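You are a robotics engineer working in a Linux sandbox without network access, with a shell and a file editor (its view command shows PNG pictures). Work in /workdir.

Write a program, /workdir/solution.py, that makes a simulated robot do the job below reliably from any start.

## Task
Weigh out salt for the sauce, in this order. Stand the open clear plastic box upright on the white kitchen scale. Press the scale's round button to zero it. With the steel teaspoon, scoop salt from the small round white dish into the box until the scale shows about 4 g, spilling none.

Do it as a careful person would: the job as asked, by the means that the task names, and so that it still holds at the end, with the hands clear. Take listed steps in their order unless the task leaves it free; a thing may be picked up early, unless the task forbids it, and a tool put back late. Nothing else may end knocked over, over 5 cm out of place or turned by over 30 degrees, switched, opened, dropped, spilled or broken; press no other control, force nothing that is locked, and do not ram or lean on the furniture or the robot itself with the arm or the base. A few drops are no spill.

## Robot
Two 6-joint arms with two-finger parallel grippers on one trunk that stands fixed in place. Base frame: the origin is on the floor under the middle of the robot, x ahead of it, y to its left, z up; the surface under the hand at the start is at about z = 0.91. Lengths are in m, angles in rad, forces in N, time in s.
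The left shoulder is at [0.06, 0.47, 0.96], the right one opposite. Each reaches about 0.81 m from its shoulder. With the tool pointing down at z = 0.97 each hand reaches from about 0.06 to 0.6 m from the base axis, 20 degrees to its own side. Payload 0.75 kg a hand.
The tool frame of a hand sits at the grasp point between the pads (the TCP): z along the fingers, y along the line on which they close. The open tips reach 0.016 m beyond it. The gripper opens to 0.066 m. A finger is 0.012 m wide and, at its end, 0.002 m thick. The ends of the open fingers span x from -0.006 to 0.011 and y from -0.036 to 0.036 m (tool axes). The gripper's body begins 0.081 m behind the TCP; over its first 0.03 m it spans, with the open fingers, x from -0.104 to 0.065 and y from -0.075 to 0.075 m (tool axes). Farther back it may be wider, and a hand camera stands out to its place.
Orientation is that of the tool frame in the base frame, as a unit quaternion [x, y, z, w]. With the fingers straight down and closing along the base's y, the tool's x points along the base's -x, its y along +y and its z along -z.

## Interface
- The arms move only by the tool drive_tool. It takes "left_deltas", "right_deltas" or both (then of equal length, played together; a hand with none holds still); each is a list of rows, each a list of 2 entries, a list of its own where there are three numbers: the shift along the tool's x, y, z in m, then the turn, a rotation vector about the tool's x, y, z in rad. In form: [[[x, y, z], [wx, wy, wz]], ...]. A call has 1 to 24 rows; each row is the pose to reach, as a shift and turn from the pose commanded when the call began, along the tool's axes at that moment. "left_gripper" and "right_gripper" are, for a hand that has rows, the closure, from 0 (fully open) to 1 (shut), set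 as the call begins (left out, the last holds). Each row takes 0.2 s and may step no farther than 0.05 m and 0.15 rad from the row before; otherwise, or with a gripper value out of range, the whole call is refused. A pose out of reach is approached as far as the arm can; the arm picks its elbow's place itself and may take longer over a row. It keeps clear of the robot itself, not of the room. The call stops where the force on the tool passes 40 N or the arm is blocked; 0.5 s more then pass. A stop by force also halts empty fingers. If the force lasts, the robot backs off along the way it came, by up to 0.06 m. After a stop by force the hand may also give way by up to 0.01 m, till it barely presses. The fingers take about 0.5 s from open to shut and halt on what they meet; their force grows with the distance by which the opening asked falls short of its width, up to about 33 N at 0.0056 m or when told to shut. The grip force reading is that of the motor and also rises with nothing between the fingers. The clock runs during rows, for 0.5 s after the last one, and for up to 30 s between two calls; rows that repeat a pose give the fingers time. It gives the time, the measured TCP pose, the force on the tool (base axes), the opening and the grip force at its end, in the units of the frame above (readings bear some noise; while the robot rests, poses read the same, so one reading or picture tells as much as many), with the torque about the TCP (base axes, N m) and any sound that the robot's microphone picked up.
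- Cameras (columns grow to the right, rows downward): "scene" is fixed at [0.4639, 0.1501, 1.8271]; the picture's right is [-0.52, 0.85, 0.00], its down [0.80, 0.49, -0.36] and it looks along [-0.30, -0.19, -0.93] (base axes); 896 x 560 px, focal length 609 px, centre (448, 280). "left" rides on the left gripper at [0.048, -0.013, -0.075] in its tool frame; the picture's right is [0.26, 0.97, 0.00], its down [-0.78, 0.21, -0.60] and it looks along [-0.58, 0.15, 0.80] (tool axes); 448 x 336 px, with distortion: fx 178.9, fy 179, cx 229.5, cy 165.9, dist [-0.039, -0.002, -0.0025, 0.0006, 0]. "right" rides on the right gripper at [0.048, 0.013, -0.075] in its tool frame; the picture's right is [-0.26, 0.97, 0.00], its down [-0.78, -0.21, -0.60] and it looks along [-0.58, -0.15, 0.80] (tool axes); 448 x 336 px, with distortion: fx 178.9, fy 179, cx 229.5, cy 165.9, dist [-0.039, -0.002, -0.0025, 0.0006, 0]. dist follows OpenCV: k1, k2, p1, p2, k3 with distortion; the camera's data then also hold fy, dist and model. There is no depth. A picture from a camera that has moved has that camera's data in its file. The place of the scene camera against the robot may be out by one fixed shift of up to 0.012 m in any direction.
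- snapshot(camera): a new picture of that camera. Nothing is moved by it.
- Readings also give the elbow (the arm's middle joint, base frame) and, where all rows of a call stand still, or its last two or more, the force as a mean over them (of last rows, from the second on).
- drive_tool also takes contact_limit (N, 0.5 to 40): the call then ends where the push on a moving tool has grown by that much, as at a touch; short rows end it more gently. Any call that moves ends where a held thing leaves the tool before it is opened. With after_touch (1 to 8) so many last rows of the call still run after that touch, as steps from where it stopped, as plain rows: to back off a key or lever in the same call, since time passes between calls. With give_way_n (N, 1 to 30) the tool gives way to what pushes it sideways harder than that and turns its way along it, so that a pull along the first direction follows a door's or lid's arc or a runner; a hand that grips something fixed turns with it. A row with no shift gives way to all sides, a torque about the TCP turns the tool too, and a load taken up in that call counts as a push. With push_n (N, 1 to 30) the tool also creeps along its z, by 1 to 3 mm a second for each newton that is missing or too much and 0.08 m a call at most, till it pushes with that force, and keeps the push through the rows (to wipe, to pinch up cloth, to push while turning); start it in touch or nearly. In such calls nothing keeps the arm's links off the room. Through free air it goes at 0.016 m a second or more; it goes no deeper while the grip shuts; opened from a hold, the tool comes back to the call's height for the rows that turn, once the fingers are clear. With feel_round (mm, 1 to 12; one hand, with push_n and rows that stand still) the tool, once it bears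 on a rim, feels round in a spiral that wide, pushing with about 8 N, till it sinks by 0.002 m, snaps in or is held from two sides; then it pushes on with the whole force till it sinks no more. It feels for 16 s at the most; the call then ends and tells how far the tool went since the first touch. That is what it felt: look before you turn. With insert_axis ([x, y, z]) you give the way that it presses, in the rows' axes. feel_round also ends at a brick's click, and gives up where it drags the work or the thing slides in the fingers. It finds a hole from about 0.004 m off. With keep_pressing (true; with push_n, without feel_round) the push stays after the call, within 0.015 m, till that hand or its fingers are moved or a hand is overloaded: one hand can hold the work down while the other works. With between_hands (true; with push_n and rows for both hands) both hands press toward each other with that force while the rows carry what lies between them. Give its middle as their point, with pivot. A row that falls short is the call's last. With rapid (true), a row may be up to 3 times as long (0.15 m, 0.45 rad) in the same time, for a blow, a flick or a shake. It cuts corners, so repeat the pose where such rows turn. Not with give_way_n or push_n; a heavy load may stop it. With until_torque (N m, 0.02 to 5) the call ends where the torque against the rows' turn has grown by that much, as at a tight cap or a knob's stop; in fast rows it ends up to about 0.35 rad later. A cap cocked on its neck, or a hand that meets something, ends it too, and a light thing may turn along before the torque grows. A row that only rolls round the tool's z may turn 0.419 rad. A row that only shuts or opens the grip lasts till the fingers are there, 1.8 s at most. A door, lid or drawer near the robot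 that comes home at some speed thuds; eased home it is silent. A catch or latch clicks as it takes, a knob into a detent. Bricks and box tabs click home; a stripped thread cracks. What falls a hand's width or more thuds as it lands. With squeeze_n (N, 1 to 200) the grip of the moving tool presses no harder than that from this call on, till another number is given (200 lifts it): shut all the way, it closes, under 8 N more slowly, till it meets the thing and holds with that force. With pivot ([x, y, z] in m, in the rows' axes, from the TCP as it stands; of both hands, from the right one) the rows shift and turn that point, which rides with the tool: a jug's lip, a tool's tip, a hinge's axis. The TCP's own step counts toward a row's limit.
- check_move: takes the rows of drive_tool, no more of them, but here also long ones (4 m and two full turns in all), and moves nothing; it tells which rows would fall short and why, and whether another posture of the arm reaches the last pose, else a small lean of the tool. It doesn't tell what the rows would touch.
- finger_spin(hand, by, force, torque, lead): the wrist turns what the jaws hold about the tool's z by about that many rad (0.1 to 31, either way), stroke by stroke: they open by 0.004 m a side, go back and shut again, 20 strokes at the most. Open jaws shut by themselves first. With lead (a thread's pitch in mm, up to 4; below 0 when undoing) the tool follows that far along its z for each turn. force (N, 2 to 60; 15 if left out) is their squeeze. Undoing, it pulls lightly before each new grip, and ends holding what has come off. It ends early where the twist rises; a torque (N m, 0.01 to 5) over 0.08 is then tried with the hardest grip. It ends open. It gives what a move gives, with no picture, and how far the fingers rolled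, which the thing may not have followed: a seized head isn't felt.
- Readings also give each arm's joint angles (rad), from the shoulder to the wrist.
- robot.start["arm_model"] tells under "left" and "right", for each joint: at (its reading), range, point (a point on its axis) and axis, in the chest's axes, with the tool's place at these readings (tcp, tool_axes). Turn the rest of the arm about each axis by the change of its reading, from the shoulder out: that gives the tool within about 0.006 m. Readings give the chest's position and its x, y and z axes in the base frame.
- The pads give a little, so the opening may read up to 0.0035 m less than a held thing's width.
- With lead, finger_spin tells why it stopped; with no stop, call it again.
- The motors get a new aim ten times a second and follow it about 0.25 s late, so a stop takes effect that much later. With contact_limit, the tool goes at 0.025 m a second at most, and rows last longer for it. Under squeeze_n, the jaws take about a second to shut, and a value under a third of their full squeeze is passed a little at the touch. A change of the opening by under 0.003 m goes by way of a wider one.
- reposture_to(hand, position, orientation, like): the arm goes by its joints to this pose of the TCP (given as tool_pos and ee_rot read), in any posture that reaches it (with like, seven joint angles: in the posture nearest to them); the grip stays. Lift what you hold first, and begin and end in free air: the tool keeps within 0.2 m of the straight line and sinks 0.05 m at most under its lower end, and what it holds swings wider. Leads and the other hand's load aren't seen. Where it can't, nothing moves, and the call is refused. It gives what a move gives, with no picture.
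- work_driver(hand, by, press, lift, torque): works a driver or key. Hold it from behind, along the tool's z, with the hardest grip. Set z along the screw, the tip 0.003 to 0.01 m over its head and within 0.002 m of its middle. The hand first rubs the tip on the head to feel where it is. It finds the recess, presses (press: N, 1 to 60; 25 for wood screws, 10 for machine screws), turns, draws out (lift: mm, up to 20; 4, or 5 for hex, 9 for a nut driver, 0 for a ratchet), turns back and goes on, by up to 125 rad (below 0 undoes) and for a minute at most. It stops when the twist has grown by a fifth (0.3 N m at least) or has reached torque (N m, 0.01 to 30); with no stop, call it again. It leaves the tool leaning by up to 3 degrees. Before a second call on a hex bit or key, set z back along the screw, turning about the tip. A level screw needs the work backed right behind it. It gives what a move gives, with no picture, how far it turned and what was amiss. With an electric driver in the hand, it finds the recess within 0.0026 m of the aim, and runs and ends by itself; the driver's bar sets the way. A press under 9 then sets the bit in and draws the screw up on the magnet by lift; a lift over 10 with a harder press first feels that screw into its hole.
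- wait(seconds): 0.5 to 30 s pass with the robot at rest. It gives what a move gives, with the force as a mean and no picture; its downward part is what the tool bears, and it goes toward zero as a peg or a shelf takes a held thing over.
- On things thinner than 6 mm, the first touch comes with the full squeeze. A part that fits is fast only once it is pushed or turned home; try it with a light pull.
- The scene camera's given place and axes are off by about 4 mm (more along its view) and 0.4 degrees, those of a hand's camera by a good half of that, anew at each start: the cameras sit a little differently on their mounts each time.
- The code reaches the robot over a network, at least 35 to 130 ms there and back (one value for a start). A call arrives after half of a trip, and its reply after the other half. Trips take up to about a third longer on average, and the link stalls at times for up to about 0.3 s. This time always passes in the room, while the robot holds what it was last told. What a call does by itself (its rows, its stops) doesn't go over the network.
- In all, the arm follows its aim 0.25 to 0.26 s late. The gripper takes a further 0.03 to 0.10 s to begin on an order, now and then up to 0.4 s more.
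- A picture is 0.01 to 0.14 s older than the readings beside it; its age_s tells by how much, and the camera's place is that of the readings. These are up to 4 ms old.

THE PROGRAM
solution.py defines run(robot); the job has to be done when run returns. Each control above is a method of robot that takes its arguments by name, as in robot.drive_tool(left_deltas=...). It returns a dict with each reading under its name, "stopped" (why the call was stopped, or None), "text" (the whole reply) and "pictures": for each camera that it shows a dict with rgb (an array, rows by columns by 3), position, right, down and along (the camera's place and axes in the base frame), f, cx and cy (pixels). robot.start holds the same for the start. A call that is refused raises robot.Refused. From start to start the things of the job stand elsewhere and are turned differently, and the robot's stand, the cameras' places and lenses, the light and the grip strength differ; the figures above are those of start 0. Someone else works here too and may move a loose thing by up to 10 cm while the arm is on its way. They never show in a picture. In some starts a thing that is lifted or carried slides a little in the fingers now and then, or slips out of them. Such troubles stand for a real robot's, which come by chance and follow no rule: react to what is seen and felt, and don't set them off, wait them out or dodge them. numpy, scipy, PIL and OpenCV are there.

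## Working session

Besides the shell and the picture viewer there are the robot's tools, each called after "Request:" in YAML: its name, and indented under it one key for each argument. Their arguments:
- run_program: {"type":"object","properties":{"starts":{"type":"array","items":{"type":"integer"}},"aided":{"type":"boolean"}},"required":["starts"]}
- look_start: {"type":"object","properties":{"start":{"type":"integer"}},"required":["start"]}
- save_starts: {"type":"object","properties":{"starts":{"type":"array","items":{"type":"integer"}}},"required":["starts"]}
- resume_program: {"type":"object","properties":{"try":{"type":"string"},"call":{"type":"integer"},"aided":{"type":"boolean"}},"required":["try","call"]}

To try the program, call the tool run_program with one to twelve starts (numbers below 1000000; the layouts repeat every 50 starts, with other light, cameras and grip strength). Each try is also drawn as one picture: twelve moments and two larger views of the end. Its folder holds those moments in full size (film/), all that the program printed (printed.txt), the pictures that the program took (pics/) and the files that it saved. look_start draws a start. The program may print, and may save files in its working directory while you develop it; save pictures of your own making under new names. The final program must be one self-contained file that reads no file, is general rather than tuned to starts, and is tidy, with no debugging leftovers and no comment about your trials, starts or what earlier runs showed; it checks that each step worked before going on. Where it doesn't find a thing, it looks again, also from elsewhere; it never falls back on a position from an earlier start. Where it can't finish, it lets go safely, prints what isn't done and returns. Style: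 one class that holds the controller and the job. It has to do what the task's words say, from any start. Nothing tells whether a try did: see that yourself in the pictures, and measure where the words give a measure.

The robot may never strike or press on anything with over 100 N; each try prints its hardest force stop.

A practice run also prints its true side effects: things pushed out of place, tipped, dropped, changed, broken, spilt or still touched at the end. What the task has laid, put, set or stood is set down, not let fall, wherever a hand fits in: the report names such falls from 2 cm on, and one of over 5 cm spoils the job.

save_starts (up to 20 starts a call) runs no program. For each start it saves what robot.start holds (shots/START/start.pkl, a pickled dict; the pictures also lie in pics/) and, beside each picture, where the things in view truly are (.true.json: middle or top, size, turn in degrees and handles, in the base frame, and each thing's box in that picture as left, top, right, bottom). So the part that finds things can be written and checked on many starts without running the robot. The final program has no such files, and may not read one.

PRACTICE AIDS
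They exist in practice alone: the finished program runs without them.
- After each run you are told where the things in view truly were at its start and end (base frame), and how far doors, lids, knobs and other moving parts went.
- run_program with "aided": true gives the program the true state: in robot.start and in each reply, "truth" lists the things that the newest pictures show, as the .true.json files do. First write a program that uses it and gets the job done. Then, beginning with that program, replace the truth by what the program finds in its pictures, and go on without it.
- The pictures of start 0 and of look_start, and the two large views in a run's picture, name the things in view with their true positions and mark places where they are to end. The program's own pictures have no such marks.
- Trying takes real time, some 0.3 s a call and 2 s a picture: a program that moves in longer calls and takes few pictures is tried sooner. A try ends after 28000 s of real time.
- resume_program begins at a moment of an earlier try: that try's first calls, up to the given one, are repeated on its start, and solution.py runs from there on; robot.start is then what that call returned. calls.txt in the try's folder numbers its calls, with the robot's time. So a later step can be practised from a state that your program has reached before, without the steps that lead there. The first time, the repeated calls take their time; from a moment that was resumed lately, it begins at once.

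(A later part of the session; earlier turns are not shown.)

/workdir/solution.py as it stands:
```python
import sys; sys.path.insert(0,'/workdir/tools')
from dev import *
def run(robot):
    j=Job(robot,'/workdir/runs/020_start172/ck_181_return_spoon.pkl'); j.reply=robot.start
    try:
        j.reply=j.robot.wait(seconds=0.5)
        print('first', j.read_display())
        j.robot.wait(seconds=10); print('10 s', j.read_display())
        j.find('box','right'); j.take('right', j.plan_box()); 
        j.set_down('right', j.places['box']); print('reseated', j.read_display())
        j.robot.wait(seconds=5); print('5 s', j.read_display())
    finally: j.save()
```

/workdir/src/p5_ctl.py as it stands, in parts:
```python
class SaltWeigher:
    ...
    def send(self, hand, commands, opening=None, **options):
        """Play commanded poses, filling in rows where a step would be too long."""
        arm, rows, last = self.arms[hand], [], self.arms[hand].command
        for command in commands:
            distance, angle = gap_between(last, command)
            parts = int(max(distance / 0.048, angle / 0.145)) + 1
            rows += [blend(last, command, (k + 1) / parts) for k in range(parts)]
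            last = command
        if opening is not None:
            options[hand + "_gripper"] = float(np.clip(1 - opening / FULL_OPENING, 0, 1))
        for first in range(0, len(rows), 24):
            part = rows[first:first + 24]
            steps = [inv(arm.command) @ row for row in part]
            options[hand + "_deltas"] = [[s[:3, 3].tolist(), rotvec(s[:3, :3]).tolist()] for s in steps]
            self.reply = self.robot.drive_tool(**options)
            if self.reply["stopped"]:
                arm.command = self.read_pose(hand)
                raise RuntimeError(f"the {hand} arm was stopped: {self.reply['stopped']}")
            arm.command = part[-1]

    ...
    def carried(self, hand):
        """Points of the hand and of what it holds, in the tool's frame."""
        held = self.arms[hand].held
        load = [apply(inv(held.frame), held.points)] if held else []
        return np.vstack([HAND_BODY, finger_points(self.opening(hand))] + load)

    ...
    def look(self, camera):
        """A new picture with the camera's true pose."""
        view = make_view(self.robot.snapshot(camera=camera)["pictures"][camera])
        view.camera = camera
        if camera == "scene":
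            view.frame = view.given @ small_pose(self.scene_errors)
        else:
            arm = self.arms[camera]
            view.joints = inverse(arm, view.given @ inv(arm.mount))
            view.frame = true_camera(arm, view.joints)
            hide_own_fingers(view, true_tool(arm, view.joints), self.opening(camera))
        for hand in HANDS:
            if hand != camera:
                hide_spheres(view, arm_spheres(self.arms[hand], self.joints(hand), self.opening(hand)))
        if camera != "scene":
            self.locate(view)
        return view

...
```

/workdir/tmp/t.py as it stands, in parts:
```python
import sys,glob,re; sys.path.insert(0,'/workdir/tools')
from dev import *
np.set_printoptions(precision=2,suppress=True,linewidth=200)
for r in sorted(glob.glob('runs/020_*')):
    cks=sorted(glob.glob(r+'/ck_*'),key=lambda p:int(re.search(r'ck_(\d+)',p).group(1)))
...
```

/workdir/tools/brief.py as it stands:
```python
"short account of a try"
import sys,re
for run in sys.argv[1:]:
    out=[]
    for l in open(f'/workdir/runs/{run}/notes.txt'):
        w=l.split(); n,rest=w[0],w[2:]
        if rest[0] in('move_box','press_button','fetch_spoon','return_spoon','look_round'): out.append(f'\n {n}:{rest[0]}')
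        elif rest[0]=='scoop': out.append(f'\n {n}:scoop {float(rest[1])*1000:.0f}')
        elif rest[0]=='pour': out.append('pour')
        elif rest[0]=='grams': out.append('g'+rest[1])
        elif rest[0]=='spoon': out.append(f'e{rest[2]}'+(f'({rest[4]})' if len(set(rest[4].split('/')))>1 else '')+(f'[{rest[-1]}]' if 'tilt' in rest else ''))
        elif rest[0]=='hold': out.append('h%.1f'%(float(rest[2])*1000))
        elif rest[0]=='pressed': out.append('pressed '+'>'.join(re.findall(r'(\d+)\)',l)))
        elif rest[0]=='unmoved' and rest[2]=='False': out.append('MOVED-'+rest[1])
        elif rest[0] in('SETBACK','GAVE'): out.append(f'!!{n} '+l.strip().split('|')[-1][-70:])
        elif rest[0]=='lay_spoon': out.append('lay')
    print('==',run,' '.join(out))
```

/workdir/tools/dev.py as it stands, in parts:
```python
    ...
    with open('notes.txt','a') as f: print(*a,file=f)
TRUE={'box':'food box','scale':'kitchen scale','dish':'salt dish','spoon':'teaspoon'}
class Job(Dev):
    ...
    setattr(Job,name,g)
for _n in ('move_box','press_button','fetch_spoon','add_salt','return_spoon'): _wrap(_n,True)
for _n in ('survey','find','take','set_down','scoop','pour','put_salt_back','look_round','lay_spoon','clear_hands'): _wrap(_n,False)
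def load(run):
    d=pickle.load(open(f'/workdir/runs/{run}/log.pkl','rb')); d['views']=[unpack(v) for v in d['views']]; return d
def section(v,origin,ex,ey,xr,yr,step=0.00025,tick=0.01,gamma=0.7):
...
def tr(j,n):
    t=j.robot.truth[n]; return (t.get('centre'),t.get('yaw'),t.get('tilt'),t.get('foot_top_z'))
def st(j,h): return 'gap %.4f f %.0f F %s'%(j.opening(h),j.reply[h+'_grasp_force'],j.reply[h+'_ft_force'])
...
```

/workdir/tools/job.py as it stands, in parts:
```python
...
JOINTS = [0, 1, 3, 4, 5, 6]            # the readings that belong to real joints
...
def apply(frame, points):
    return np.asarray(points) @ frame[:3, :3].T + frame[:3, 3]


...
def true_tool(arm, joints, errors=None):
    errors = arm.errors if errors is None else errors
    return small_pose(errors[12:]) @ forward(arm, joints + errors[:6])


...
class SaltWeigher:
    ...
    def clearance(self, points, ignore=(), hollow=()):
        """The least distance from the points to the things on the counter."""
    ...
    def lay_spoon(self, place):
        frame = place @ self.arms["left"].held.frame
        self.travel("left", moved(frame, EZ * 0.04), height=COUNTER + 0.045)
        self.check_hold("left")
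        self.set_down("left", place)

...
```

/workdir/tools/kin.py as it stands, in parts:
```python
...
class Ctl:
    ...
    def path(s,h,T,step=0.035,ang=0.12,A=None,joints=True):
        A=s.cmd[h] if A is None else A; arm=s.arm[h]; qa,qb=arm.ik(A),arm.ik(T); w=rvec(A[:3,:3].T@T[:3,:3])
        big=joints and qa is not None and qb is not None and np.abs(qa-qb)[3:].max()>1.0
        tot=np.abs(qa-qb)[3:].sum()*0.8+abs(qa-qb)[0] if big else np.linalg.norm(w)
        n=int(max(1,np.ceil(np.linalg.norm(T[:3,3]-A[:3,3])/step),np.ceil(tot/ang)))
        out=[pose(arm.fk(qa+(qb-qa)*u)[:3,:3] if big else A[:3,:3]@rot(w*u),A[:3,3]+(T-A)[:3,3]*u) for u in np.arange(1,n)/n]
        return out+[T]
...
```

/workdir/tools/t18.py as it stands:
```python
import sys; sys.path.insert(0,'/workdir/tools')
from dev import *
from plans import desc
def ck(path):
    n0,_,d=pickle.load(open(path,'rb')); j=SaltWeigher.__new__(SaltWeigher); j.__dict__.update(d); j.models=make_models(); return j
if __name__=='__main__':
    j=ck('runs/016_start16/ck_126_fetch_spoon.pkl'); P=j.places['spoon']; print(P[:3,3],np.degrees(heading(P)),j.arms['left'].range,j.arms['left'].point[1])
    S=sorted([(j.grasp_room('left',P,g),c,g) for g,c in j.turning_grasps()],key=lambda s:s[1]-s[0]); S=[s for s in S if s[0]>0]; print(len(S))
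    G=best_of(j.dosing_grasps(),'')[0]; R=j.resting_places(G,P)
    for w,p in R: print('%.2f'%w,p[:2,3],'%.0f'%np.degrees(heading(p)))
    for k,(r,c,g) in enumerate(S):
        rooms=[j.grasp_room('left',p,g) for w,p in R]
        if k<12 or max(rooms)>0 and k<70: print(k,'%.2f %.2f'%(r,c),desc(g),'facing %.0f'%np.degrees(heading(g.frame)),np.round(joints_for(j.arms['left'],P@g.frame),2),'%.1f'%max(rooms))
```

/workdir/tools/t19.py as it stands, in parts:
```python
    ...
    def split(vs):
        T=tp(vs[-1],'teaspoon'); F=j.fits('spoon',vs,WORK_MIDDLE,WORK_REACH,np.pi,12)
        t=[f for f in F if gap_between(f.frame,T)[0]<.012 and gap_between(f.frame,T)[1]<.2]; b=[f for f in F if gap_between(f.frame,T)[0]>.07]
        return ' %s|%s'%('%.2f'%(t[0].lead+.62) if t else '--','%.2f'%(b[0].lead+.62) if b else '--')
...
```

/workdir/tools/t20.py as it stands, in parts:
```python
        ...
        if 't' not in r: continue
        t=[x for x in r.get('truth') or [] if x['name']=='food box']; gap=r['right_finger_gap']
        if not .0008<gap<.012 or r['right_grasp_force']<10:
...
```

```bash
cd /workdir; cat > tmp/t2.py <<'E'
import sys,glob,re; sys.path.insert(0,'/workdir/tools')
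from dev import *
np.set_printoptions(precision=2,suppress=True,linewidth=200)
for run in sorted(glob.glob('runs/020_*')+glob.glob('runs/017_*')+glob.glob('runs/016_*')):
    try: d=pickle.load(open(run+'/log.pkl','rb'))
    except Exception as e: continue
    L={n:(name,r) for n,name,k,r in d['log']}; del d
    notes=[l.split() for l in open(run+'/notes.txt')]
    marks=[(int(l[0]),l[2]) for l in notes if len(l)>2 and l[0].isdigit() and l[2] in('pour','add_salt','return_spoon','put_salt_back')]
    out=[]
    def tt(n,name):
        for t in L[n][1].get('truth') or []:
            if t['name']==name: return t
    for (n,m),(n2,m2) in zip(marks,marks[1:]):
        if m=='pour' and m2=='add_salt':
            ds=[k for k in range(n+1,n2+1) if L[k][0]=='drive_tool']
            first=[k for k in ds if L[k+1][0]=='snapshot'][0]
            s=[tt(k,'teaspoon') for k in (first,ds[-1])]; b=[tt(k,'food box') for k in (first,n2+2) ]
            try: out.append('%d: %s box %.0f'%(n,' '.join('%.0f(%d)'%((t['foot_top_z'][0]-0.989)*1000,t['tilt']) for t in s),1000*norm(np.subtract(b[0]['centre'],b[1]['centre']))))
            except Exception as e: out.append('%d ?'%n)
    print(run[5:],' | '.join(out))
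E
python3 tmp/t2.py
```

```text
016_start10 248: 5(4) 5(3) box 0 | 294: 4(5) 2(4) box 0
016_start16 
016_start19 171: 10(2) 19(2) box 0 | 215: 13(2) 13(2) box 0
016_start26 194: 5(5) -14(48) box 0 | 243: -1(5) 12(4) box 0 | 303: 6(4) -3(4) box 0
016_start28 194: 4(4) 8(5) box 4 | 240: -3(8) 9(4) box 0
016_start3 196: 11(2) 17(2) box 0
016_start8 177: 1(6) 7(7) box 3 | 270: 10(1) 16(3) box 0 | 318: 11(2) 8(2) box 0
017_start12 182: 11(5) 15(5) box 0 | 227: 11(4) 15(4) box 0 | 272: 9(4) 15(4) box 0
017_start16 165: 7(3) 3(5) box 0 | 209: 5(4) 5(5) box 0
017_start20 197: 10(2) 11(1) box 0 | 242: 12(2) 9(2) box 0
017_start23 219: 11(2) 14(2) box 0 | 304: 6(3) 15(1) box 0
017_start25 159: 9(3) 3(2) box 0 | 206: 10(2) 9(2) box 0
017_start29 
017_start31 143: 7(2) 13(2) box 1 | 190: 9(2) 10(2) box 0 | 237: 12(2) 8(2) box 0
017_start56 162: 8(5) 19(5) box 0
020_start104 140: 12(3) 17(4) box 0 | 196: 11(3) 15(3) box 0
020_start111 155: 11(1) 15(2) box 0 | 199: 8(4) 11(4) box 0
020_start121 256: 11(2) 20(2) box 0 | 301: 14(2) 14(2) box 0 | 346: 11(2) 16(2) box 0 | 392: 10(2) 16(2) box 0 | 439: 11(2) 13(2) box 0
020_start127 168: 15(2) 20(2) box 0 | 215: 14(2) 17(2) box 0 | 262: 15(2) 18(2) box 0 | 308: 11(2) 16(2) box 0 | 352: 12(2) 17(3) box 0
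020_start155 136: 7(2) 19(2) box 0 | 180: 7(2) 14(2) box 0
020_start164 157: 9(1) 18(1) box 0 | 201: 7(2) 7(2) box 0
020_start172 154: 0(8) -18(14) box 2
020_start182 183: 9(3) 10(2) box 0 | 230: 6(4) 16(3) box 0 | 272: 4(5) 6(5) box 0
020_start209 133: 7(7) 13(7) box 0 | 180: 10(7) 13(7) box 0
020_start215 138: 7(5) 3(6) box 0 | 246: -4(10) 4(5) box 0
020_start224 132: 2(6) 8(3) box 0 | 177: 5(4) 6(4) box 0
020_start233 151: 7(4) 9(5) box 0 | 195: 12(2) 10(2) box 0
```

```bash
cd /workdir; cat runs/020_start111/printed.txt | cut -c1-330; sed -n '/ 231 .*return_spoon/,$p' runs/020_start111/notes.txt | grep -v SETBACK | cut -c1-200 | head -50; cat > tmp/t2.py <<'E'
import sys,glob,re; sys.path.insert(0,'/workdir/tools')
from dev import *
np.set_printoptions(precision=1,suppress=True,linewidth=200)
d=pickle.load(open('runs/020_start111/log.pkl','rb'))
for n,name,k,r in d['log']:
    if 228<n<285 and name=='drive_tool' and not any(a.startswith('right') for a in k): print(n,r['left_tool_pos'],np.degrees(np.array(r['left_joint angles'])[JOINTS]),r['left_ft_force'],r['left_finger_gap'],(r['stopped'] or '')[:30],[(t['centre'],t['yaw'],t['tilt']) for t in r['truth'] if t['name']=='teaspoon'])
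print(np.degrees(d['arms']['left'].range))
E
python3 tmp/t2.py
```

```text
Trying again: the box was moved
Trying again: the left arm was stopped: stopped in row 4 (left hand): the force on the tool passed its limit at 55 N (the readings are from after the stop); the commanded pose is now the measured one
Trying again: the left arm was stopped: stopped in row 6 (left hand): the force on the tool passed its limit at 40 N (the readings are from after the stop); the commanded pose is now the measured one
Trying again: the left arm was stopped: stopped in row 6 (left hand): the force on the tool passed its limit at 40 N (the readings are from after the stop); the commanded pose is now the measured one
Trying again: the left arm was stopped: stopped in row 6 (left hand): the force on the tool passed its limit at 40 N (the readings are from after the stop); the commanded pose is now the measured one
Trying again: the left arm was stopped: stopped in row 6 (left hand): the force on the tool passed its limit at 40 N (the readings are from after the stop); the commanded pose is now the measured one
Trying again: the left arm was stopped: stopped in row 6 (left hand): the force on the tool passed its limit at 40 N (the readings are from after the stop); the commanded pose is now the measured one
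Trying again: the left arm was stopped: stopped in row 4 (left hand): the force on the tool passed its limit at 40 N (the readings are from after the stop); the commanded pose is now the measured one
Trying again: the left arm was stopped: stopped in row 4 (left hand): the force on the tool passed its limit at 40 N (the readings are from after the stop); the commanded pose is now the measured one
Not done (the left arm was stopped: stopped in row 4 (left hand): the force on the tool passed its limit at 40 N (the readings are from after the stop); the commanded pose is now the measured one): laying the spoon back
Trying again: the left arm was stopped: stopped in row 3 (left hand): the force on the tool passed its limit at 40 N (the readings are from after the stop); the commanded pose is now the measured one
Trying again: the left arm was stopped: stopped in row 3 (left hand): the force on the tool passed its limit at 40 N (the readings are from after the stop); the commanded pose is now the measured one
Trying again: the left arm was stopped: stopped in row 3 (left hand): the force on the tool passed its limit at 40 N (the readings are from after the stop); the commanded pose is now the measured one
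Not done (the left arm was stopped: stopped in row 3 (left hand): the force on the tool passed its limit at 40 N (the readings are from after the stop); the commanded pose is now the measured one): clearing the hands
The scale shows 4 g.
 231   436s return_spoon view 104
 231   436s put_salt_back view 104
 233   444s lay_spoon view 104
 235   454s   hold gap 0.0063 f 33 F [-12.1, 12.9, 16.7]
 235   454s set_down left view 104
 237   457s return_spoon view 104
 237   457s put_salt_back view 104
 237   457s lay_spoon view 104
 239   461s return_spoon view 104
 239   461s put_salt_back view 104
 239   461s lay_spoon view 104
 241   464s return_spoon view 104
 241   464s put_salt_back view 104
 241   464s lay_spoon view 104
 243   467s return_spoon view 104
 243   467s put_salt_back view 104
 243   467s lay_spoon view 104
 245   471s return_spoon view 104
 245   471s put_salt_back view 104
 245   471s lay_spoon view 104
 247   474s return_spoon view 104
 247   474s put_salt_back view 104
 247   474s lay_spoon view 104
 248   476s   hold gap 0.0058 f 33 F [-4.5, 7.1, -4.3]
 248   476s set_down left view 104
 254   484s return_spoon view 104
 254   484s put_salt_back view 104
 254   484s lay_spoon view 104
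 255   486s   hold gap 0.0042 f 33 F [5.6, -5.1, -4.0]
 255   486s set_down left view 104
 261   494s GAVE UP ine 70, in keep_trying |     try: return super().keep_trying(*a) |                 ~~~~~~~~~~~~~~~~~~~^^^^ |   File "/workdir/tools/job.py", line 1289, in keep_trying |     raise L
 261   494s clear_hands view 104
 262   496s set_down left view 104
 267   502s clear_hands view 104
 268   504s set_down left view 104
 274   512s clear_hands view 104
 275   514s set_down left view 104
 279   519s GAVE UP ine 70, in keep_trying |     try: return super().keep_trying(*a) |                 ~~~~~~~~~~~~~~~~~~~^^^^ |   File "/workdir/tools/job.py", line 1289, in keep_trying |     raise L
 280   519s     fit box 0.002 score 0.25 seen 0.62 [ 0.4167 -0.0302  0.928 ] 89 ([0.343, 0.164, 0.94], 76.0, 0)
 280   519s     fit box 0.1 score 0.67 seen 0.62 [ 0.5087 -0.0111  0.928 ] 135 ([0.343, 0.164, 0.94], 76.0, 0)
 280   519s   unmoved box False view 105
 280   519s move_box view 105
 280   519s find scale view 105
 287   538s     fit scale 0.016 score 0.89 seen 0.91 [ 0.3979 -0.0327  0.91  ] -1 ([0.4, -0.03, 0.919], -90.0, 0)
 287   538s find box view 108
 292   548s     fit box 0.016 score 0.25 seen 1.00 [ 0.4173 -0.054   0.928 ] 87 ([0.343, 0.164, 0.94], 76.0, 0)
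 292   548s     fit box 0.016 score 0.20 seen 1.00 [ 0.3939 -0.0269  0.928 ] 93 ([0.343, 0.164, 0.94], 76.0, 0)
 295   556s     fit box 0.42 score 0.88 seen 1.00 [0.3437 0.1608 0.91  ] 75 ([0.343, 0.164, 0.94], 76.0, 0)
 295   556s     fit box 0.07 score 0.35 seen 0.95 [0.484  0.0104 0.928 ] -39 ([0.343, 0.164, 0.94], 76.0, 0)
 301   566s     fit box 0.016 score 0.78 seen 1.00 [0.3417 0.1605 0.91  ] 75 ([0.343, 0.164, 0.94], 76.0, 0)
232 [0.3847, 0.0614, 1.025] [ 43.6   8.7  97.6  36.2  37.4 -50.6] [3.1, -2.7, -1.6] 0.0061  [([0.392, 0.031, 1.012], -72.0, 4)]
233 [0.3847, 0.0614, 1.025] [ 43.6   8.7  97.6  36.2  37.4 -50.6] [2.0, -2.2, -1.5] 0.0061  [([0.392, 0.031, 1.012], -72.0, 4)]
234 [0.3099, 0.1585, 1.0091] [49.7 14.7 80.9  3.1 94.  80. ] [-11.5, 13.2, -7.8] 0.0061  [([0.323, 0.167, 0.986], 35.0, 28)]
235 [0.3224, 0.1907, 0.9908] [ 52.6  30.6  67.4 -13.  119.  155.8] [-12.1, 12.9, 16.7] 0.0063  [([0.316, 0.211, 0.981], 106.0, 12)]
236 [0.3219, 0.1912, 0.991] [ 52.7  29.7  68.5 -13.  117.7 156.3] [-4.5, 4.0, -1.0] 0.0063 stopped in row 4 (left hand):  [([0.316, 0.211, 0.981], 107.0, 11)]
237 [0.3222, 0.1918, 1.0191] [ 52.8  29.2  64.2 -14.  122.7 154.8] [2.2, -1.1, -2.0] 0.0063  [([0.316, 0.212, 1.009], 107.0, 11)]
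238 [0.3226, 0.1881, 0.9907] [ 52.8  31.3  66.4 -12.8 119.7 155.4] [-4.1, 3.4, 0.8] 0.0063 stopped in row 6 (left hand):  [([0.316, 0.208, 0.981], 106.0, 12)]
239 [0.3235, 0.1887, 1.0195] [ 52.7  30.6  62.1 -13.8 124.4 153.9] [4.6, -4.9, 0.9] 0.0063  [([0.317, 0.208, 1.01], 106.0, 12)]
240 [0.3222, 0.1881, 0.9907] [ 52.8  31.   66.8 -12.8 119.2 155.5] [-2.4, 2.3, 0.3] 0.0063 stopped in row 6 (left hand):  [([0.316, 0.208, 0.981], 106.0, 12)]
241 [0.3225, 0.1884, 1.0211] [ 52.8  30.1  62.4 -13.6 124.  154.2] [-2.4, 3.2, -2.4] 0.0063  [([0.316, 0.208, 1.011], 106.0, 11)]
242 [0.3237, 0.1886, 0.9908] [ 52.6  30.9  66.8 -12.7 119.1 155.4] [-4.4, 5.5, -0.4] 0.0062 stopped in row 6 (left hand):  [([0.318, 0.207, 0.98], 106.0, 9)]
243 [0.3241, 0.1891, 1.0201] [ 52.6  30.3  62.2 -13.6 124.1 153.8] [1.5, -1.2, -2.0] 0.0062  [([0.318, 0.207, 1.009], 106.0, 9)]
244 [0.3218, 0.1875, 0.9908] [ 52.9  31.   66.8 -12.8 119.2 155.7] [-2.5, 1.8, 0.8] 0.0062 stopped in row 6 (left hand):  [([0.316, 0.206, 0.98], 106.0, 9)]
245 [0.323, 0.1865, 1.0197] [ 52.9  30.6  61.8 -13.5 124.2 154.2] [4.6, -8.4, 2.7] 0.0062  [([0.317, 0.204, 1.009], 106.0, 9)]
246 [0.3226, 0.1879, 0.991] [ 52.8  30.8  67.  -12.9 118.8 155.6] [-4.9, 6.5, -0.9] 0.0062 stopped in row 6 (left hand):  [([0.317, 0.206, 0.98], 106.0, 9)]
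247 [0.3226, 0.1891, 1.0211] [ 52.9  30.   62.6 -13.9 124.  154.1] [4.8, -6.1, 1.7] 0.0062  [([0.317, 0.207, 1.01], 106.0, 9)]
248 [0.3259, 0.1878, 0.9714] [ 52.4  32.9  67.7 -12.5 117.4 156.1] [-4.5, 7.1, -4.3] 0.0058  [([0.321, 0.204, 0.963], 107.0, 19)]
249 [0.3259, 0.1884, 0.9562] [ 52.5  33.3  69.8 -12.5 114.6 156.9] [-1.4, 3.0, 10.3] 0.0059  [([0.322, 0.202, 0.957], 107.0, 33)]
250 [0.3261, 0.1883, 0.9548] [ 52.5  33.3  70.  -12.5 114.2 157. ] [-0.5, 0.9, 11.1] 0.0064  [([0.322, 0.202, 0.957], 107.0, 33)]
251 [0.3262, 0.1881, 0.9533] [ 52.5  33.4  70.2 -12.4 114.  157.2] [-1.0, 2.0, 10.8] 0.0047  [([0.322, 0.201, 0.957], 107.0, 33)]
252 [0.3261, 0.1882, 0.9532] [ 52.5  33.2  70.4 -12.4 113.7 157.3] [6.4, -7.1, 13.9] 0.0047  [([0.322, 0.201, 0.957], 107.0, 33)]
253 [0.3258, 0.1887, 0.9523] [ 52.5  32.8  71.  -12.5 113.1 157.6] [-6.3, 5.8, -2.2] 0.0042 stopped in row 4 (left hand):  [([0.322, 0.201, 0.957], 107.0, 33)]
254 [0.3253, 0.1879, 0.9822] [ 52.5  31.6  67.3 -12.7 117.9 156. ] [8.2, -7.7, 4.6] 0.0042  [([0.321, 0.2, 0.987], 106.0, 33)]
255 [0.3249, 0.1869, 0.9605] [ 52.6  34.3  67.9 -12.4 117.1 156. ] [5.6, -5.1, -4.0] 0.0042  [([0.321, 0.199, 0.965], 105.0, 36)]
256 [0.3243, 0.1868, 0.9523] [ 52.6  33.4  70.2 -11.9 113.9 156.9] [-0.1, -1.1, 8.5] 0.0042  [([0.321, 0.199, 0.957], 105.0, 33)]
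257 [0.3245, 0.1872, 0.9522] [ 52.8  33.3  70.5 -12.6 113.7 157. ] [3.3, -5.8, 11.3] 0.0042  [([0.321, 0.2, 0.957], 105.0, 33)]
258 [0.3246, 0.1873, 0.9524] [ 52.6  33.3  70.5 -12.3 113.8 157. ] [-8.3, 9.2, 5.9] 0.0041  [([0.321, 0.2, 0.957], 105.0, 33)]
259 [0.3248, 0.1873, 0.9524] [ 52.6  33.4  70.4 -12.2 113.9 157.1] [-10.4, 13.8, 5.9] 0.0041  [([0.321, 0.2, 0.957], 106.0, 33)]
260 [0.3247, 0.1875, 0.9518] [ 52.7  33.4  70.5 -12.4 113.7 157.4] [-2.4, 1.0, -1.0] 0.004 stopped in row 4 (left hand):  [([0.321, 0.2, 0.957], 106.0, 33)]
261 [0.3242, 0.1876, 0.9819] [ 52.7  31.7  67.4 -12.8 118.  156. ] [-4.8, 6.7, 0.9] 0.004  [([0.32, 0.2, 0.987], 106.0, 33)]
262 [0.3258, 0.1881, 0.9569] [ 52.3  34.8  67.9 -12.3 117.2 155.9] [0.6, 1.0, -6.7] 0.004  [([0.322, 0.2, 0.963], 105.0, 35)]
263 [0.3265, 0.1874, 0.9517] [ 52.4  33.4  70.3 -12.2 113.5 157.4] [-1.3, 1.4, 7.4] 0.004  [([0.322, 0.2, 0.957], 106.0, 33)]
264 [0.3254, 0.1883, 0.9514] [ 52.5  33.6  70.3 -12.4 114.  157.4] [6.5, -8.0, 15.2] 0.004  [([0.321, 0.201, 0.957], 107.0, 33)]
265 [0.3257, 0.1882, 0.9513] [ 52.5  33.5  70.3 -12.4 113.9 157.2] [-0.5, 0.1, 13.7] 0.004  [([0.322, 0.201, 0.957], 107.0, 33)]
266 [0.3256, 0.1885, 0.9514] [ 52.5  33.3  70.6 -12.4 113.6 157.2] [-4.8, 5.9, -1.0] 0.004 stopped in row 3 (left hand):  [([0.322, 0.201, 0.957], 107.0, 33)]
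267 [0.3254, 0.1893, 0.9785] [ 52.5  32.   67.6 -12.9 117.9 155.8] [6.0, -7.2, 5.9] 0.004  [([0.321, 0.201, 0.984], 106.0, 34)]
268 [0.3248, 0.1871, 0.9567] [ 52.5  34.8  68.  -12.4 117.1 156.3] [-5.0, 7.8, -6.7] 0.004  [([0.321, 0.199, 0.963], 106.0, 36)]
269 [0.3251, 0.187, 0.9517] [ 52.6  33.3  70.4 -12.1 113.5 157.4] [-8.8, 12.3, 5.7] 0.004  [([0.321, 0.199, 0.957], 107.0, 34)]
270 [0.3252, 0.1874, 0.9518] [ 52.7  33.7  70.1 -12.5 114.  157.3] [-11.6, 15.6, 7.5] 0.004  [([0.321, 0.2, 0.957], 106.0, 34)]
271 [0.3255, 0.1874, 0.9516] [ 52.6  33.7  70.1 -12.4 114.  157.1] [-2.2, 1.2, 15.2] 0.004  [([0.321, 0.2, 0.957], 106.0, 33)]
272 [0.3254, 0.1875, 0.9516] [ 52.6  33.5  70.3 -12.4 113.8 157.2] [11.2, -15.4, 21.4] 0.004  [([0.321, 0.2, 0.957], 106.0, 33)]
273 [0.3255, 0.1876, 0.9513] [ 52.7  33.3  70.6 -12.6 113.5 157.4] [-1.7, 1.2, 0.3] 0.004 stopped in row 3 (left hand):  [([0.321, 0.2, 0.957], 107.0, 33)]
274 [0.3256, 0.1863, 0.9755] [ 52.7  32.5  67.3 -12.8 117.6 155.9] [3.5, -3.6, 4.8] 0.004  [([0.322, 0.199, 0.981], 106.0, 34)]
275 [0.3253, 0.1868, 0.9555] [ 52.4  34.9  67.9 -12.2 116.9 156.2] [13.0, -17.9, 3.2] 0.004  [([0.321, 0.199, 0.962], 106.0, 35)]
276 [0.3253, 0.188, 0.9512] [ 52.5  33.1  70.8 -12.1 113.2 157.1] [-5.8, 7.9, 10.2] 0.004  [([0.321, 0.2, 0.957], 106.0, 33)]
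277 [0.3256, 0.1877, 0.9514] [ 52.5  33.9  69.8 -12.4 114.4 157. ] [5.7, -9.4, 20.7] 0.004  [([0.322, 0.2, 0.957], 106.0, 34)]
278 [0.3257, 0.1878, 0.9516] [ 52.5  33.7  70.  -12.4 114.2 157.1] [-2.1, 2.6, 2.1] 0.004 stopped in row 3 (left hand):  [([0.322, 0.2, 0.957], 106.0, 34)]
279 [0.3259, 0.1873, 0.9745] [ 52.5  33.2  66.7 -12.8 118.6 155.9] [4.3, -5.2, 2.5] 0.004  [([0.322, 0.2, 0.98], 106.0, 34)]
281 [0.312, 0.4471, 1.1436] [  6.6 -10.6  86.5  -1.9 116.   37. ] [14.3, -3.4, 10.2] 0.004  [([0.326, 0.457, 1.137], 34.0, 15)]
282 [0.2584, 0.5092, 1.1652] [-14.  -24.9  93.9   3.  112.6 -14. ] [-6.1, -1.5, -9.4] 0.004  [([0.275, 0.512, 1.16], 0.0, 7)]
[[-175.  175.]
 [-104.   70.]
 [   2.  178.]
 [-175.  175.]
 [-105.  126.]
 [-175.  175.]]
```

View /workdir/runs/020_start111/film.png

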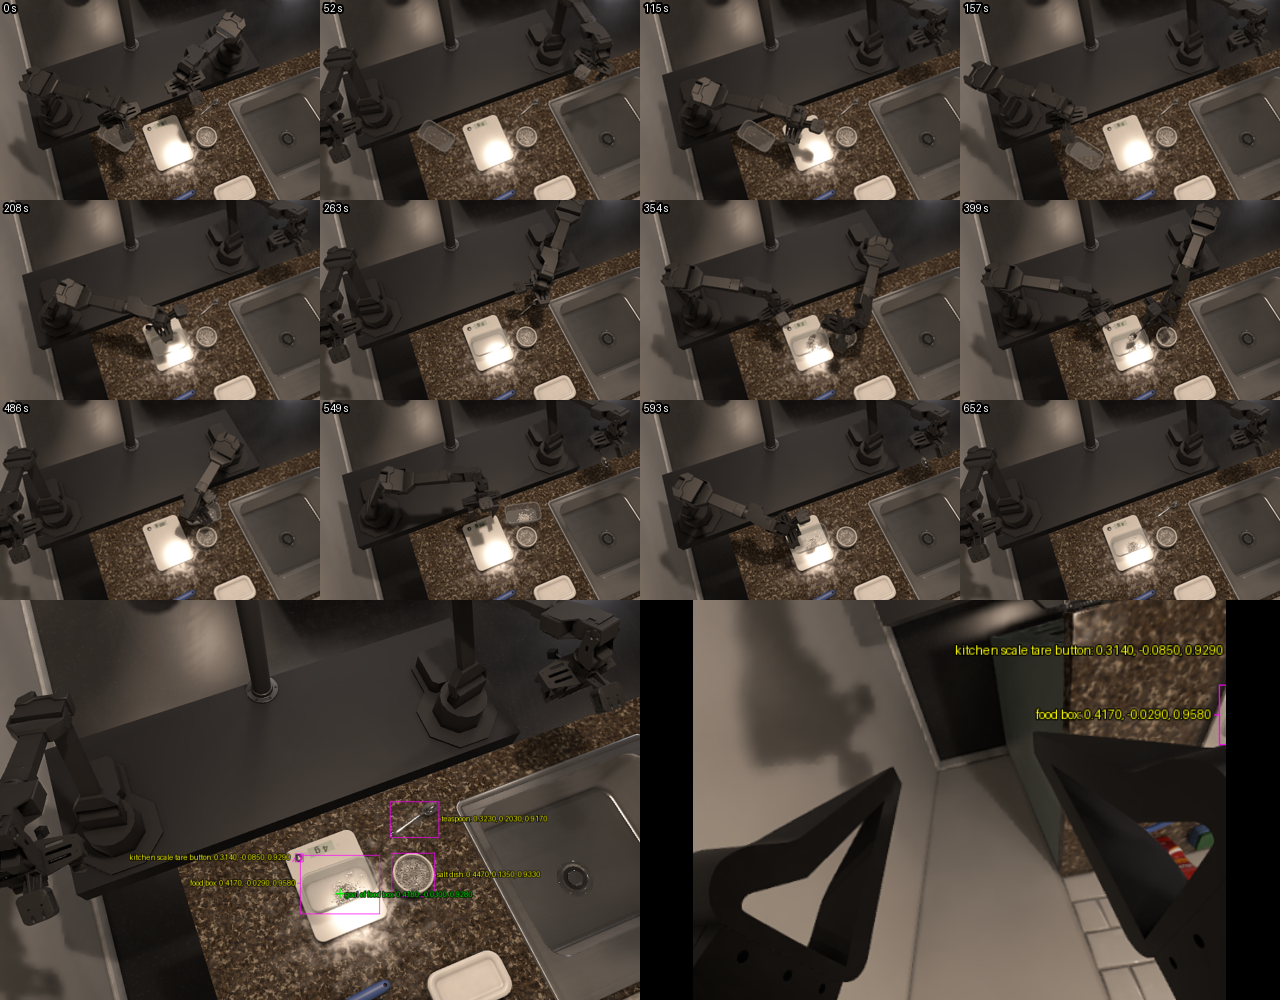

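```bash
cd /workdir; cat > tmp/t2.py <<'E'
import sys,glob,re; sys.path.insert(0,'/workdir/tools')
from t18 import *
np.set_printoptions(precision=3,suppress=True,linewidth=200)
d=pickle.load(open('runs/020_start111/log.pkl','rb'))
for n,name,k,r in d['log']:
    if 226<n<238: print(n,name,list(k),r.get('t'),[(t['name'],t['centre'],t['yaw'],t['tilt'],t['foot_top_z']) for t in r['truth'] if t['name'] in('teaspoon','food box')])
j=ck('runs/020_start111/ck_231_return_spoon.pkl')
def fj(hand,path,**o):
    arm=j.arms[hand]
    for q in path:
        T=true_tool(arm,q); P=apply(T,j.carried(hand)); S=apply(T@inv(arm.held.frame),arm.held.points)
        print(np.degrees(q).round(),T[:3,3],'low %.3f'%P[:,2].min(),'clear %.3f'%j.clearance(P),'spoon %.3f'%j.clearance(S))
    raise SystemExit
j.follow_joints=fj
j.lay_spoon(j.spoon_home)
E
python3 tmp/t2.py
```

```text
227 drive_tool [] 433.9 [('food box', [0.415, -0.031, 0.958], 88.0, 0, [0.928, 0.989]), ('teaspoon', [0.394, 0.031, 1.006], -71.0, 12, [0.985, 1.028])]
228 drive_tool [] 436.1 [('food box', [0.415, -0.031, 0.958], 88.0, 0, [0.928, 0.989]), ('teaspoon', [0.392, 0.031, 1.012], -72.0, 4, [1.0, 1.024])]
229 snapshot ['camera'] None [('food box', [0.415, -0.031, 0.958], 88.0, 0, [0.928, 0.989]), ('teaspoon', [0.392, 0.031, 1.012], -72.0, 4, [1.0, 1.024])]
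230 snapshot ['camera'] None [('food box', [0.415, -0.031, 0.958], 88.0, 0, [0.928, 0.989]), ('teaspoon', [0.392, 0.031, 1.012], -72.0, 4, [1.0, 1.024])]
231 snapshot ['camera'] None [('food box', [0.415, -0.031, 0.958], 88.0, 0, [0.928, 0.989]), ('teaspoon', [0.392, 0.031, 1.012], -72.0, 4, [1.0, 1.024])]
232 drive_tool [] 443.4 [('food box', [0.415, -0.031, 0.958], 88.0, 0, [0.928, 0.989]), ('teaspoon', [0.392, 0.031, 1.012], -72.0, 4, [1.0, 1.025])]
233 drive_tool [] 444.2 [('food box', [0.415, -0.031, 0.958], 88.0, 0, [0.928, 0.989]), ('teaspoon', [0.392, 0.031, 1.012], -72.0, 4, [1.0, 1.025])]
234 drive_tool [] 449.9 [('food box', [0.35, 0.137, 0.94], 69.0, 0, [0.91, 0.971]), ('teaspoon', [0.323, 0.167, 0.986], 35.0, 28, [0.947, 1.025])]
235 drive_tool [] 454.3 [('food box', [0.356, 0.158, 0.94], 73.0, 0, [0.91, 0.971]), ('teaspoon', [0.316, 0.211, 0.981], 106.0, 12, [0.96, 1.003])]
236 drive_tool [] 455.6 [('food box', [0.356, 0.158, 0.941], 73.0, 0, [0.91, 0.971]), ('teaspoon', [0.316, 0.211, 0.981], 107.0, 11, [0.961, 1.001])]
237 drive_tool [] 457.3 [('food box', [0.356, 0.158, 0.94], 73.0, 0, [0.91, 0.971]), ('teaspoon', [0.316, 0.212, 1.009], 107.0, 11, [0.989, 1.03])]
[ 44.   8.  95.  35.  40. -48.] [0.381 0.055 1.039] low 1.019 clear 0.032 spoon 0.032
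[ 44.   7.  93.  33.  42. -46.] [0.381 0.055 1.056] low 1.035 clear 0.046 spoon 0.046
[ 44.   8.  93.  31.  45. -40.] [0.376 0.056 1.051] low 1.032 clear 0.043 spoon 0.043
[ 44.   8.  92.  30.  47. -34.] [0.371 0.058 1.046] low 1.027 clear 0.038 spoon 0.040
[ 44.   8.  91.  29.  49. -29.] [0.366 0.06  1.042] low 1.021 clear 0.032 spoon 0.032
[ 45.   9.  91.  27.  52. -23.] [0.361 0.062 1.038] low 1.013 clear 0.024 spoon 0.024
[ 45.   9.  90.  26.  54. -17.] [0.357 0.065 1.033] low 1.004 clear 0.015 spoon 0.015
[ 45.  10.  90.  25.  57. -11.] [0.353 0.068 1.029] low 0.995 clear 0.006 spoon 0.006
[46. 10. 89. 23. 59. -6.] [0.348 0.072 1.026] low 0.987 clear -0.002 spoon -0.002
[46. 10. 88. 22. 61.  0.] [0.345 0.076 1.022] low 0.978 clear -0.011 spoon -0.011
[46. 11. 88. 21. 64.  6.] [0.341 0.08  1.019] low 0.970 clear -0.019 spoon -0.019
[46. 11. 87. 19. 66. 11.] [0.337 0.085 1.016] low 0.962 clear -0.024 spoon -0.024
[47. 11. 87. 18. 69. 17.] [0.334 0.089 1.014] low 0.955 clear -0.018 spoon -0.018
[47. 12. 86. 17. 71. 23.] [0.331 0.094 1.011] low 0.948 clear -0.006 spoon -0.006
[47. 12. 86. 16. 73. 29.] [0.328 0.1   1.009] low 0.941 clear 0.006 spoon 0.006
[47. 12. 85. 14. 76. 34.] [0.326 0.105 1.007] low 0.936 clear 0.016 spoon 0.016
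[48. 13. 84. 13. 78. 40.] [0.323 0.111 1.006] low 0.932 clear 0.024 spoon 0.024
[48. 13. 84. 12. 80. 46.] [0.321 0.116 1.005] low 0.928 clear 0.021 spoon 0.021
[48. 13. 83. 10. 83. 51.] [0.318 0.122 1.004] low 0.926 clear 0.020 spoon 0.020
[49. 14. 83.  9. 85. 57.] [0.316 0.128 1.004] low 0.925 clear 0.022 spoon 0.022
[49. 14. 82.  8. 88. 63.] [0.315 0.134 1.004] low 0.925 clear 0.027 spoon 0.027
[49. 15. 81.  6. 90. 69.] [0.313 0.14  1.005] low 0.926 clear 0.034 spoon 0.034
[49. 15. 81.  5. 92. 74.] [0.311 0.146 1.005] low 0.928 clear 0.043 spoon 0.043
[50. 15. 80.  4. 95. 80.] [0.31  0.152 1.007] low 0.931 clear 0.054 spoon 0.054
[50. 16. 80.  2. 97. 86.] [0.308 0.158 1.008] low 0.936 clear 0.064 spoon 0.064
[50. 16. 79.  1. 99. 92.] [0.307 0.164 1.01 ] low 0.942 clear 0.071 spoon 0.075
[ 50.  16.  79.  -0. 102.  97.] [0.305 0.17  1.012] low 0.948 clear 0.072 spoon 0.086
[ 51.  17.  78.  -2. 104. 103.] [0.304 0.176 1.015] low 0.955 clear 0.071 spoon 0.092
[ 51.  17.  77.  -3. 107. 109.] [0.303 0.182 1.018] low 0.963 clear 0.070 spoon 0.093
[ 51.  17.  77.  -4. 109. 114.] [0.301 0.187 1.021] low 0.972 clear 0.071 spoon 0.096
[ 52.  18.  76.  -5. 111. 120.] [0.3   0.192 1.025] low 0.980 clear 0.072 spoon 0.100
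[ 52.  18.  76.  -7. 114. 126.] [0.299 0.198 1.029] low 0.989 clear 0.078 spoon 0.104
[ 52.  19.  75.  -8. 116. 132.] [0.298 0.202 1.034] low 0.999 clear 0.080 spoon 0.109
[ 52.  19.  74.  -9. 118. 137.] [0.296 0.207 1.038] low 1.008 clear 0.081 spoon 0.110
[ 53.  19.  74. -11. 121. 143.] [0.295 0.212 1.043] low 1.018 clear 0.083 spoon 0.108
[ 53.  20.  73. -12. 123. 149.] [0.293 0.216 1.048] low 1.027 clear 0.086 spoon 0.108
[ 53.  20.  73. -13. 126. 154.] [0.291 0.22  1.054] low 1.035 clear 0.091 spoon 0.107
[ 53.  23.  71. -13. 124. 155.] [0.301 0.209 1.034] low 1.015 clear 0.077 spoon 0.095
[ 53.  26.  70. -13. 122. 155.] [0.31  0.2   1.013] low 0.994 clear 0.062 spoon 0.084
[ 53.  30.  69. -13. 120. 156.] [0.318 0.191 0.991] low 0.972 clear 0.040 spoon 0.074
[ 52.  33.  68. -13. 118. 156.] [0.325 0.183 0.969] low 0.950 clear 0.030 spoon 0.065
```

```bash
cd /workdir; cat > tools/bumps.py <<'E'
import sys,glob,re; sys.path.insert(0,'/workdir/tools')
from dev import *
for pat in sys.argv[1:]:
  for run in sorted(glob.glob('runs/'+pat+'*')):
    try: d=pickle.load(open(run+'/log.pkl','rb'))
    except Exception as e: continue
    log=d['log']; del d
    marks=[(int(l[0]),' '.join(l[2:4])) for l in (l.split() for l in open(run+'/notes.txt')) if len(l)>2 and l[0].isdigit() and l[-2]=='view' and l[2]!='unmoved']
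    last={}; out=[]; held=False
    for n,name,k,r in log:
        gap=r.get('right_finger_gap')
        was=held
        if gap is not None: held=0.001<gap<0.012
        for t in r.get('truth') or []:
            if t['name'] in('food box','salt dish','kitchen scale'):
                c=np.array(t['centre']); p=last.get(t['name']); last[t['name']]=c
                if p is not None and norm(c-p)>0.0015 and not(t['name']=='food box' and (held or was)):
                    m=[m for a,m in marks if a<n][-1]
                    out.append('%d %s %.0f (%s)'%(n,t['name'].split()[1],norm(c-p)*1000,m.replace(' view','')))
    print(run[5:],' | '.join(out))
E
python3 tools/bumps.py 020 017; cat tools/dry.py; cat tools/plans.py
```

```text
020_start104 
020_start111 45 box 84 (take right) | 234 box 181 (lay_spoon) | 235 box 22 (lay_spoon) | 240 box 2 (lay_spoon) | 241 box 2 (lay_spoon) | 242 box 2 (lay_spoon) | 243 box 2 (lay_spoon) | 244 box 3 (lay_spoon) | 245 box 2 (lay_spoon) | 246 box 2 (lay_spoon) | 247 box 2 (lay_spoon) | 248 box 9 (lay_spoon)
020_start121 
020_start127 
020_start155 
020_start164 44 box 30 (take right) | 45 box 52 (take right)
020_start172 
020_start182 
020_start209 
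020_start215 
020_start224 
020_start233 
017_start12 45 box 94 (take right)
017_start16 
017_start20 
017_start23 
017_start25 45 box 68 (take right)
017_start29 57 dish 32 (take right) | 57 scale 99 (take right)
017_start31 
017_start56 
import sys,pickle,os,runpy,copy; sys.path.insert(0,'/workdir/tools')
import dev
from dev import *
class Fake:
    class Refused(Exception): pass
    def __init__(s,i):
        s.start=pickle.load(open(f'/workdir/shots/{i}/start.pkl','rb')); s.j=None
        import json; th={}
        for c in ['scene','left','right']:
            for t in json.load(open(f'/workdir/shots/{i}/pics/000_{c}.true.json'))['things']: th.setdefault(t['name'],t)
        s.th=list(th.values())
    def rep(s):
        r=dict(s.j.reply); r['stopped']=None; r['pictures']={}; r['truth']=[]; r['text']='click'; return r
    def drive_tool(s,**k):
        r=s.rep()
        for h in HANDS:
            if h+'_deltas' in k:
                a=s.j.arms[h]; last=np.eye(4)
                for d,w in k[h+'_deltas']:
                    T=pose(rot(w),d); g=gap_between(last,T); assert g[0]<=.05 and g[1]<=.15; last=T
                T=a.command@last; q=inverse(a,T)
                if q is not None: T=forward(a,q+a.lag.mean(0))
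                r[h+'_tool_pos']=T[:3,3].tolist(); r[h+'_ee_rot']=Rotation.from_matrix(T[:3,:3]).as_quat().tolist()
                if h+'_gripper' in k: r[h+'_finger_gap']=max(.0065,.066*(1-k[h+'_gripper']))
        return r
    def wait(s,**k): return s.rep()
    def snapshot(s,camera):
        p=dict(s.start['pictures'][camera])
        if camera!='scene':
            T=s.j.read_pose(camera)@s.j.arms[camera].mount; p.update(position=T[:3,3],right=T[:3,0],down=T[:3,1],along=T[:3,2])
        return dict(pictures={camera:p},truth=[],text='')
f=Fake(int(sys.argv[1])); init=Dev.__init__
import plans
def init2(s,*a,**k):
    init(s,*a,**k); f.j=s; s.locate=lambda v:False; s.robot.truth.update({t["name"]:t for t in f.th}); s.save=lambda:None
    m=plans.make(int(sys.argv[1])); G=iter([80,0,0,2,2,2,2,2,2,2,2,2,2,2,3,3,3,3,4,4,4,4,4])
    def survey(): s.places=m.places; s.bare=m.bare; [s.park(h) for h in HANDS]; return True
    s.survey=survey; s.fit=lambda n,v,a,*r:Record(frame=a,lead=1,score=1,seen=1); J.read_grams=lambda *a:next(G)
Dev.__init__=init2; pickle.dump=lambda *a:None
os.makedirs('/workdir/tmp/dry',exist_ok=True); os.chdir('/workdir/tmp/dry'); os.system('rm -f *')
runpy.run_path('/workdir/solution.py')['run'](f)
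import sys,glob,time; sys.path.insert(0,'/workdir/tools')
from dev import *
Ls=pickle.load(open('/workdir/tmp/layouts.pkl','rb')); Ls=Ls if isinstance(Ls,dict) else dict(enumerate(Ls))
class R: pass
def make(i,rng=None):
    r=R(); r.start=pickle.load(open(f'/workdir/shots/{i}/start.pkl','rb')); j=SaltWeigher(r); j.places={k:v.copy() for k,v in Ls[i].items()}
    if rng is not None:
        for a in j.arms.values(): a.errors[:6]=rng.normal(size=6)*[.015,.015,.015,.035,.035,.035]
    P=grid(WORK_MIDDLE,*WORK_REACH,MAP_STEP); L=P-j.places['scale'][:3,3]
    bare=(L[...,0]>-.165)&(L[...,0]<.22)&((L[...,1]<.335)|(L[...,0]<-.075))&(L[...,1]>-.31)
    for n in ('dish','spoon'): bare&=norm((P-apply(j.places[n],[.047*(n=='spoon'),0,0]))[...,:2],axis=-1)>(.05 if n=='dish' else .015)
    j.bare=cv2.distanceTransform(np.uint8(bare),cv2.DIST_L2,3)*MAP_STEP; return j
def desc(g):
    z=g.frame[:3,2]; e=apply(g.frame,FINGER_END); return 'al%.0f ln%.0f rl%.0f op%.0f'%(e[0]*1000,np.degrees(np.arcsin(z[0])),np.degrees(np.arcsin(z[1])),g.opening*1000)
if __name__=='__main__':
  rng=np.random.default_rng(int(sys.argv[1]))
  for i in Ls:
    j=make(i,rng); t=time.time(); out='%2d'%i
    try:
        g=j.plan_box(); w,seat=j.plan_seat(g,j.places['box']); out+=' w%.1f al%.0f ln%.0f'%(w,apply(g.frame,FINGER_END)[0]*1000,np.degrees(np.arccos(-g.frame[2,2]))); out+=' box %.1f'%j.grasp_room('right',j.places['box'],g); j.places['box']=seat
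        if len(sys.argv)>2: print(out,end=' |'); continue
        G=j.dosing_grasps(); out+=' G%d'%(len(G)//2)
        direct=[(min(r,.5)+w,g) for w,g in G for r in [j.grasp_room('left',j.places['spoon'],g)] if r>.1]
        g=best_of(direct or G,'no grasp')[0]; out+=' '+desc(g)
        if not direct:
            goal,t_=j.stopover(j.places['spoon'],g); out+=' TURN %s %.1f d%.2f a%.0f'%(desc(t_),j.grasp_room('left',j.places['spoon'],t_),*np.multiply(gap_between(goal,j.places['spoon']),[1,57]))
        F,steep=j.plan_scoop(g.frame); P=j.plan_tipping('box',g.frame); out+=' steep %d pour h%.2f p%.0f s%d room %.1f'%(steep,heading(P[0]),np.degrees(-np.arcsin(P[-1][2,0])),np.sign(P[-1][2,1]),j.spoon_room(P,g.frame))
        gaps=[]
        for W in j.display_poses():
            B=arm_spheres(j.arms['right'],joints_for(j.arms['right'],W,0),.066); m=1
            for p in P[::3]+stroke_poses(F,.015,steep)[::9]+[tipped(F,.005,CARRY_HEIGHT,15)]:
                q=joints_for(j.arms['left'],p@g.frame,-.05)
                if q is None: m=-1; continue
                A=arm_spheres(j.arms['left'],q,.007); m=min(m,(norm(A[:,None,:3]-B[None,:,:3],axis=-1)-A[:,None,3]-B[None,:,3]).min())
            gaps.append('%.0f'%(m*1000))
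        out+=' arms '+' '.join(gaps)
    except RuntimeError as e: out+=' !!! '+str(e)
    print(out,'%.0fs'%(time.time()-t))
```

```bash
cd /workdir; python3 tools/brief.py 020_start121 020_start127 020_start182| sed -E 's/(g[0-9]+ )\1+/\1/g' | cut -c1-240
```

```text
== 020_start121 
 33:move_box h2.8 h2.6 h2.6 g80 
 72:press_button g0 
 94:fetch_spoon MOVED-spoon !!106  RuntimeError: the spoon was moved 
 107:fetch_spoon pressed 5>0 h1.8 h1.8 lay h1.8 
 146:fetch_spoon pressed 13>0 h6.7 h6.7 g0 
 177:scoop 15 e-7.8[19/6] e-8.4[39/27] e5.4(1.9/6.7)[85/2] !!189  RuntimeError: the spoon has shifted in the fingers g0 
 206:fetch_spoon lay h1.9 pressed 18>0 h6.6 h6.6 g0 
 241:scoop 15 e0.6[14/13] e1.8[28/29] e0.0[3/3] e-0.6[2/2] pour g0 e0.6[2/1] g0 
 288:scoop 16 e1.5[14/15] e1.8[27/28] e0.6[2/2] e0.9[2/1] pour g0 e0.6[2/0] g2 g3 
 333:scoop 11 e1.5[15/15] e1.5[27/27] e0.0[2/2] e0.6[2/1] pour g3 e1.2[2/1] g3 
 378:scoop 12 e1.5(6.5/6.6)[15/14] e2.1(6.9/6.6)[28/24] e0.3(6.4/6.6)[3/4] e-0.3(6.5/6.6)[3/4] pour g3 e0.3(6.5/6.6)[2/1] g3 
 424:scoop 13 e0.6(6.5/6.6)[16/14] e0.6(6.5/6.6)[28/27] e0.6(6.5/6.6)[2/1] e0.3(6.5/6.6)[2/2] pour g3 e0.9(6.5/6.6)[2/0] g3 g4 
 475:return_spoon lay h6.5 pressed 0>5 h1.8 h1.8 lay h1.8 
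 509:return_spoon pressed 13>0 h2.1 h2.1 lay h2.1 
 538:return_spoon g4 g4
== 020_start127 
 33:move_box h2.9 h2.9 h2.9 g80 
 72:press_button g0 
 94:fetch_spoon pressed 0>0 h6.6 h6.6 lay h6.6 
 114:fetch_spoon MOVED-spoon !!125  RuntimeError: the spoon was moved 
 126:fetch_spoon pressed 0>0 h6.6 h6.6 g0 
 153:scoop 15 e1.2[15/15] e2.1[28/29] e-2.4[3/4] e-1.2[2/1] pour g0 e0.0[2/1] g0 g2 
 200:scoop 13 e0.6[14/15] e0.6[27/28] e-2.1[3/3] e-2.4[2/1] pour g2 e-1.8[2/0] g2 g3 
 247:scoop 11 e-1.8[15/14] e-0.6[28/29] e1.8[2/2] e-2.4[4/4] pour g3 e-2.1[2/0] g3 
 294:scoop 12 e-2.4[15/14] e-0.6[29/30] e-3.3[3/3] e-3.9[2/1] pour g3 e-3.0[2/1] g3 
 340:scoop 13 e-3.3[15/14] e-3.0[28/28] e-7.2[4/4] e-7.2[2/1] pour g3 e-5.1[2/2] g3 g4 
 384:return_spoon lay h6.6 g4 g4
== 020_start182 
 33:move_box h2.3 h2.4 h2.4 g80 
 67:press_button g0 
 91:fetch_spoon MOVED-spoon !!103  RuntimeError: the spoon was moved 
 104:fetch_spoon pressed 0>0 h6.6 h6.6 lay h6.6 
 128:fetch_spoon MOVED-spoon !!140  RuntimeError: the spoon was moved 
 141:fetch_spoon pressed 0>0 h6.6 h6.6 g0 
 169:scoop 15 e-1.2[15/12] e-0.9[30/28] e-2.1[1/2] e-2.4[2/1] pour g0 e-1.5[3/1] g0 g2 
 215:scoop 13 e-2.1[16/14] e-1.5[30/28] e-3.6[1/3] e-3.9[2/1] pour g2 e-3.9[4/0] g3 g4 g3 
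 260:scoop 11 e-3.6[19/15] e-2.7[31/29] e-4.5[2/3] e-4.5[4/1] pour g3 e-4.8[5/0] g4 
 291:return_spoon lay h6.6 g4 g4
```

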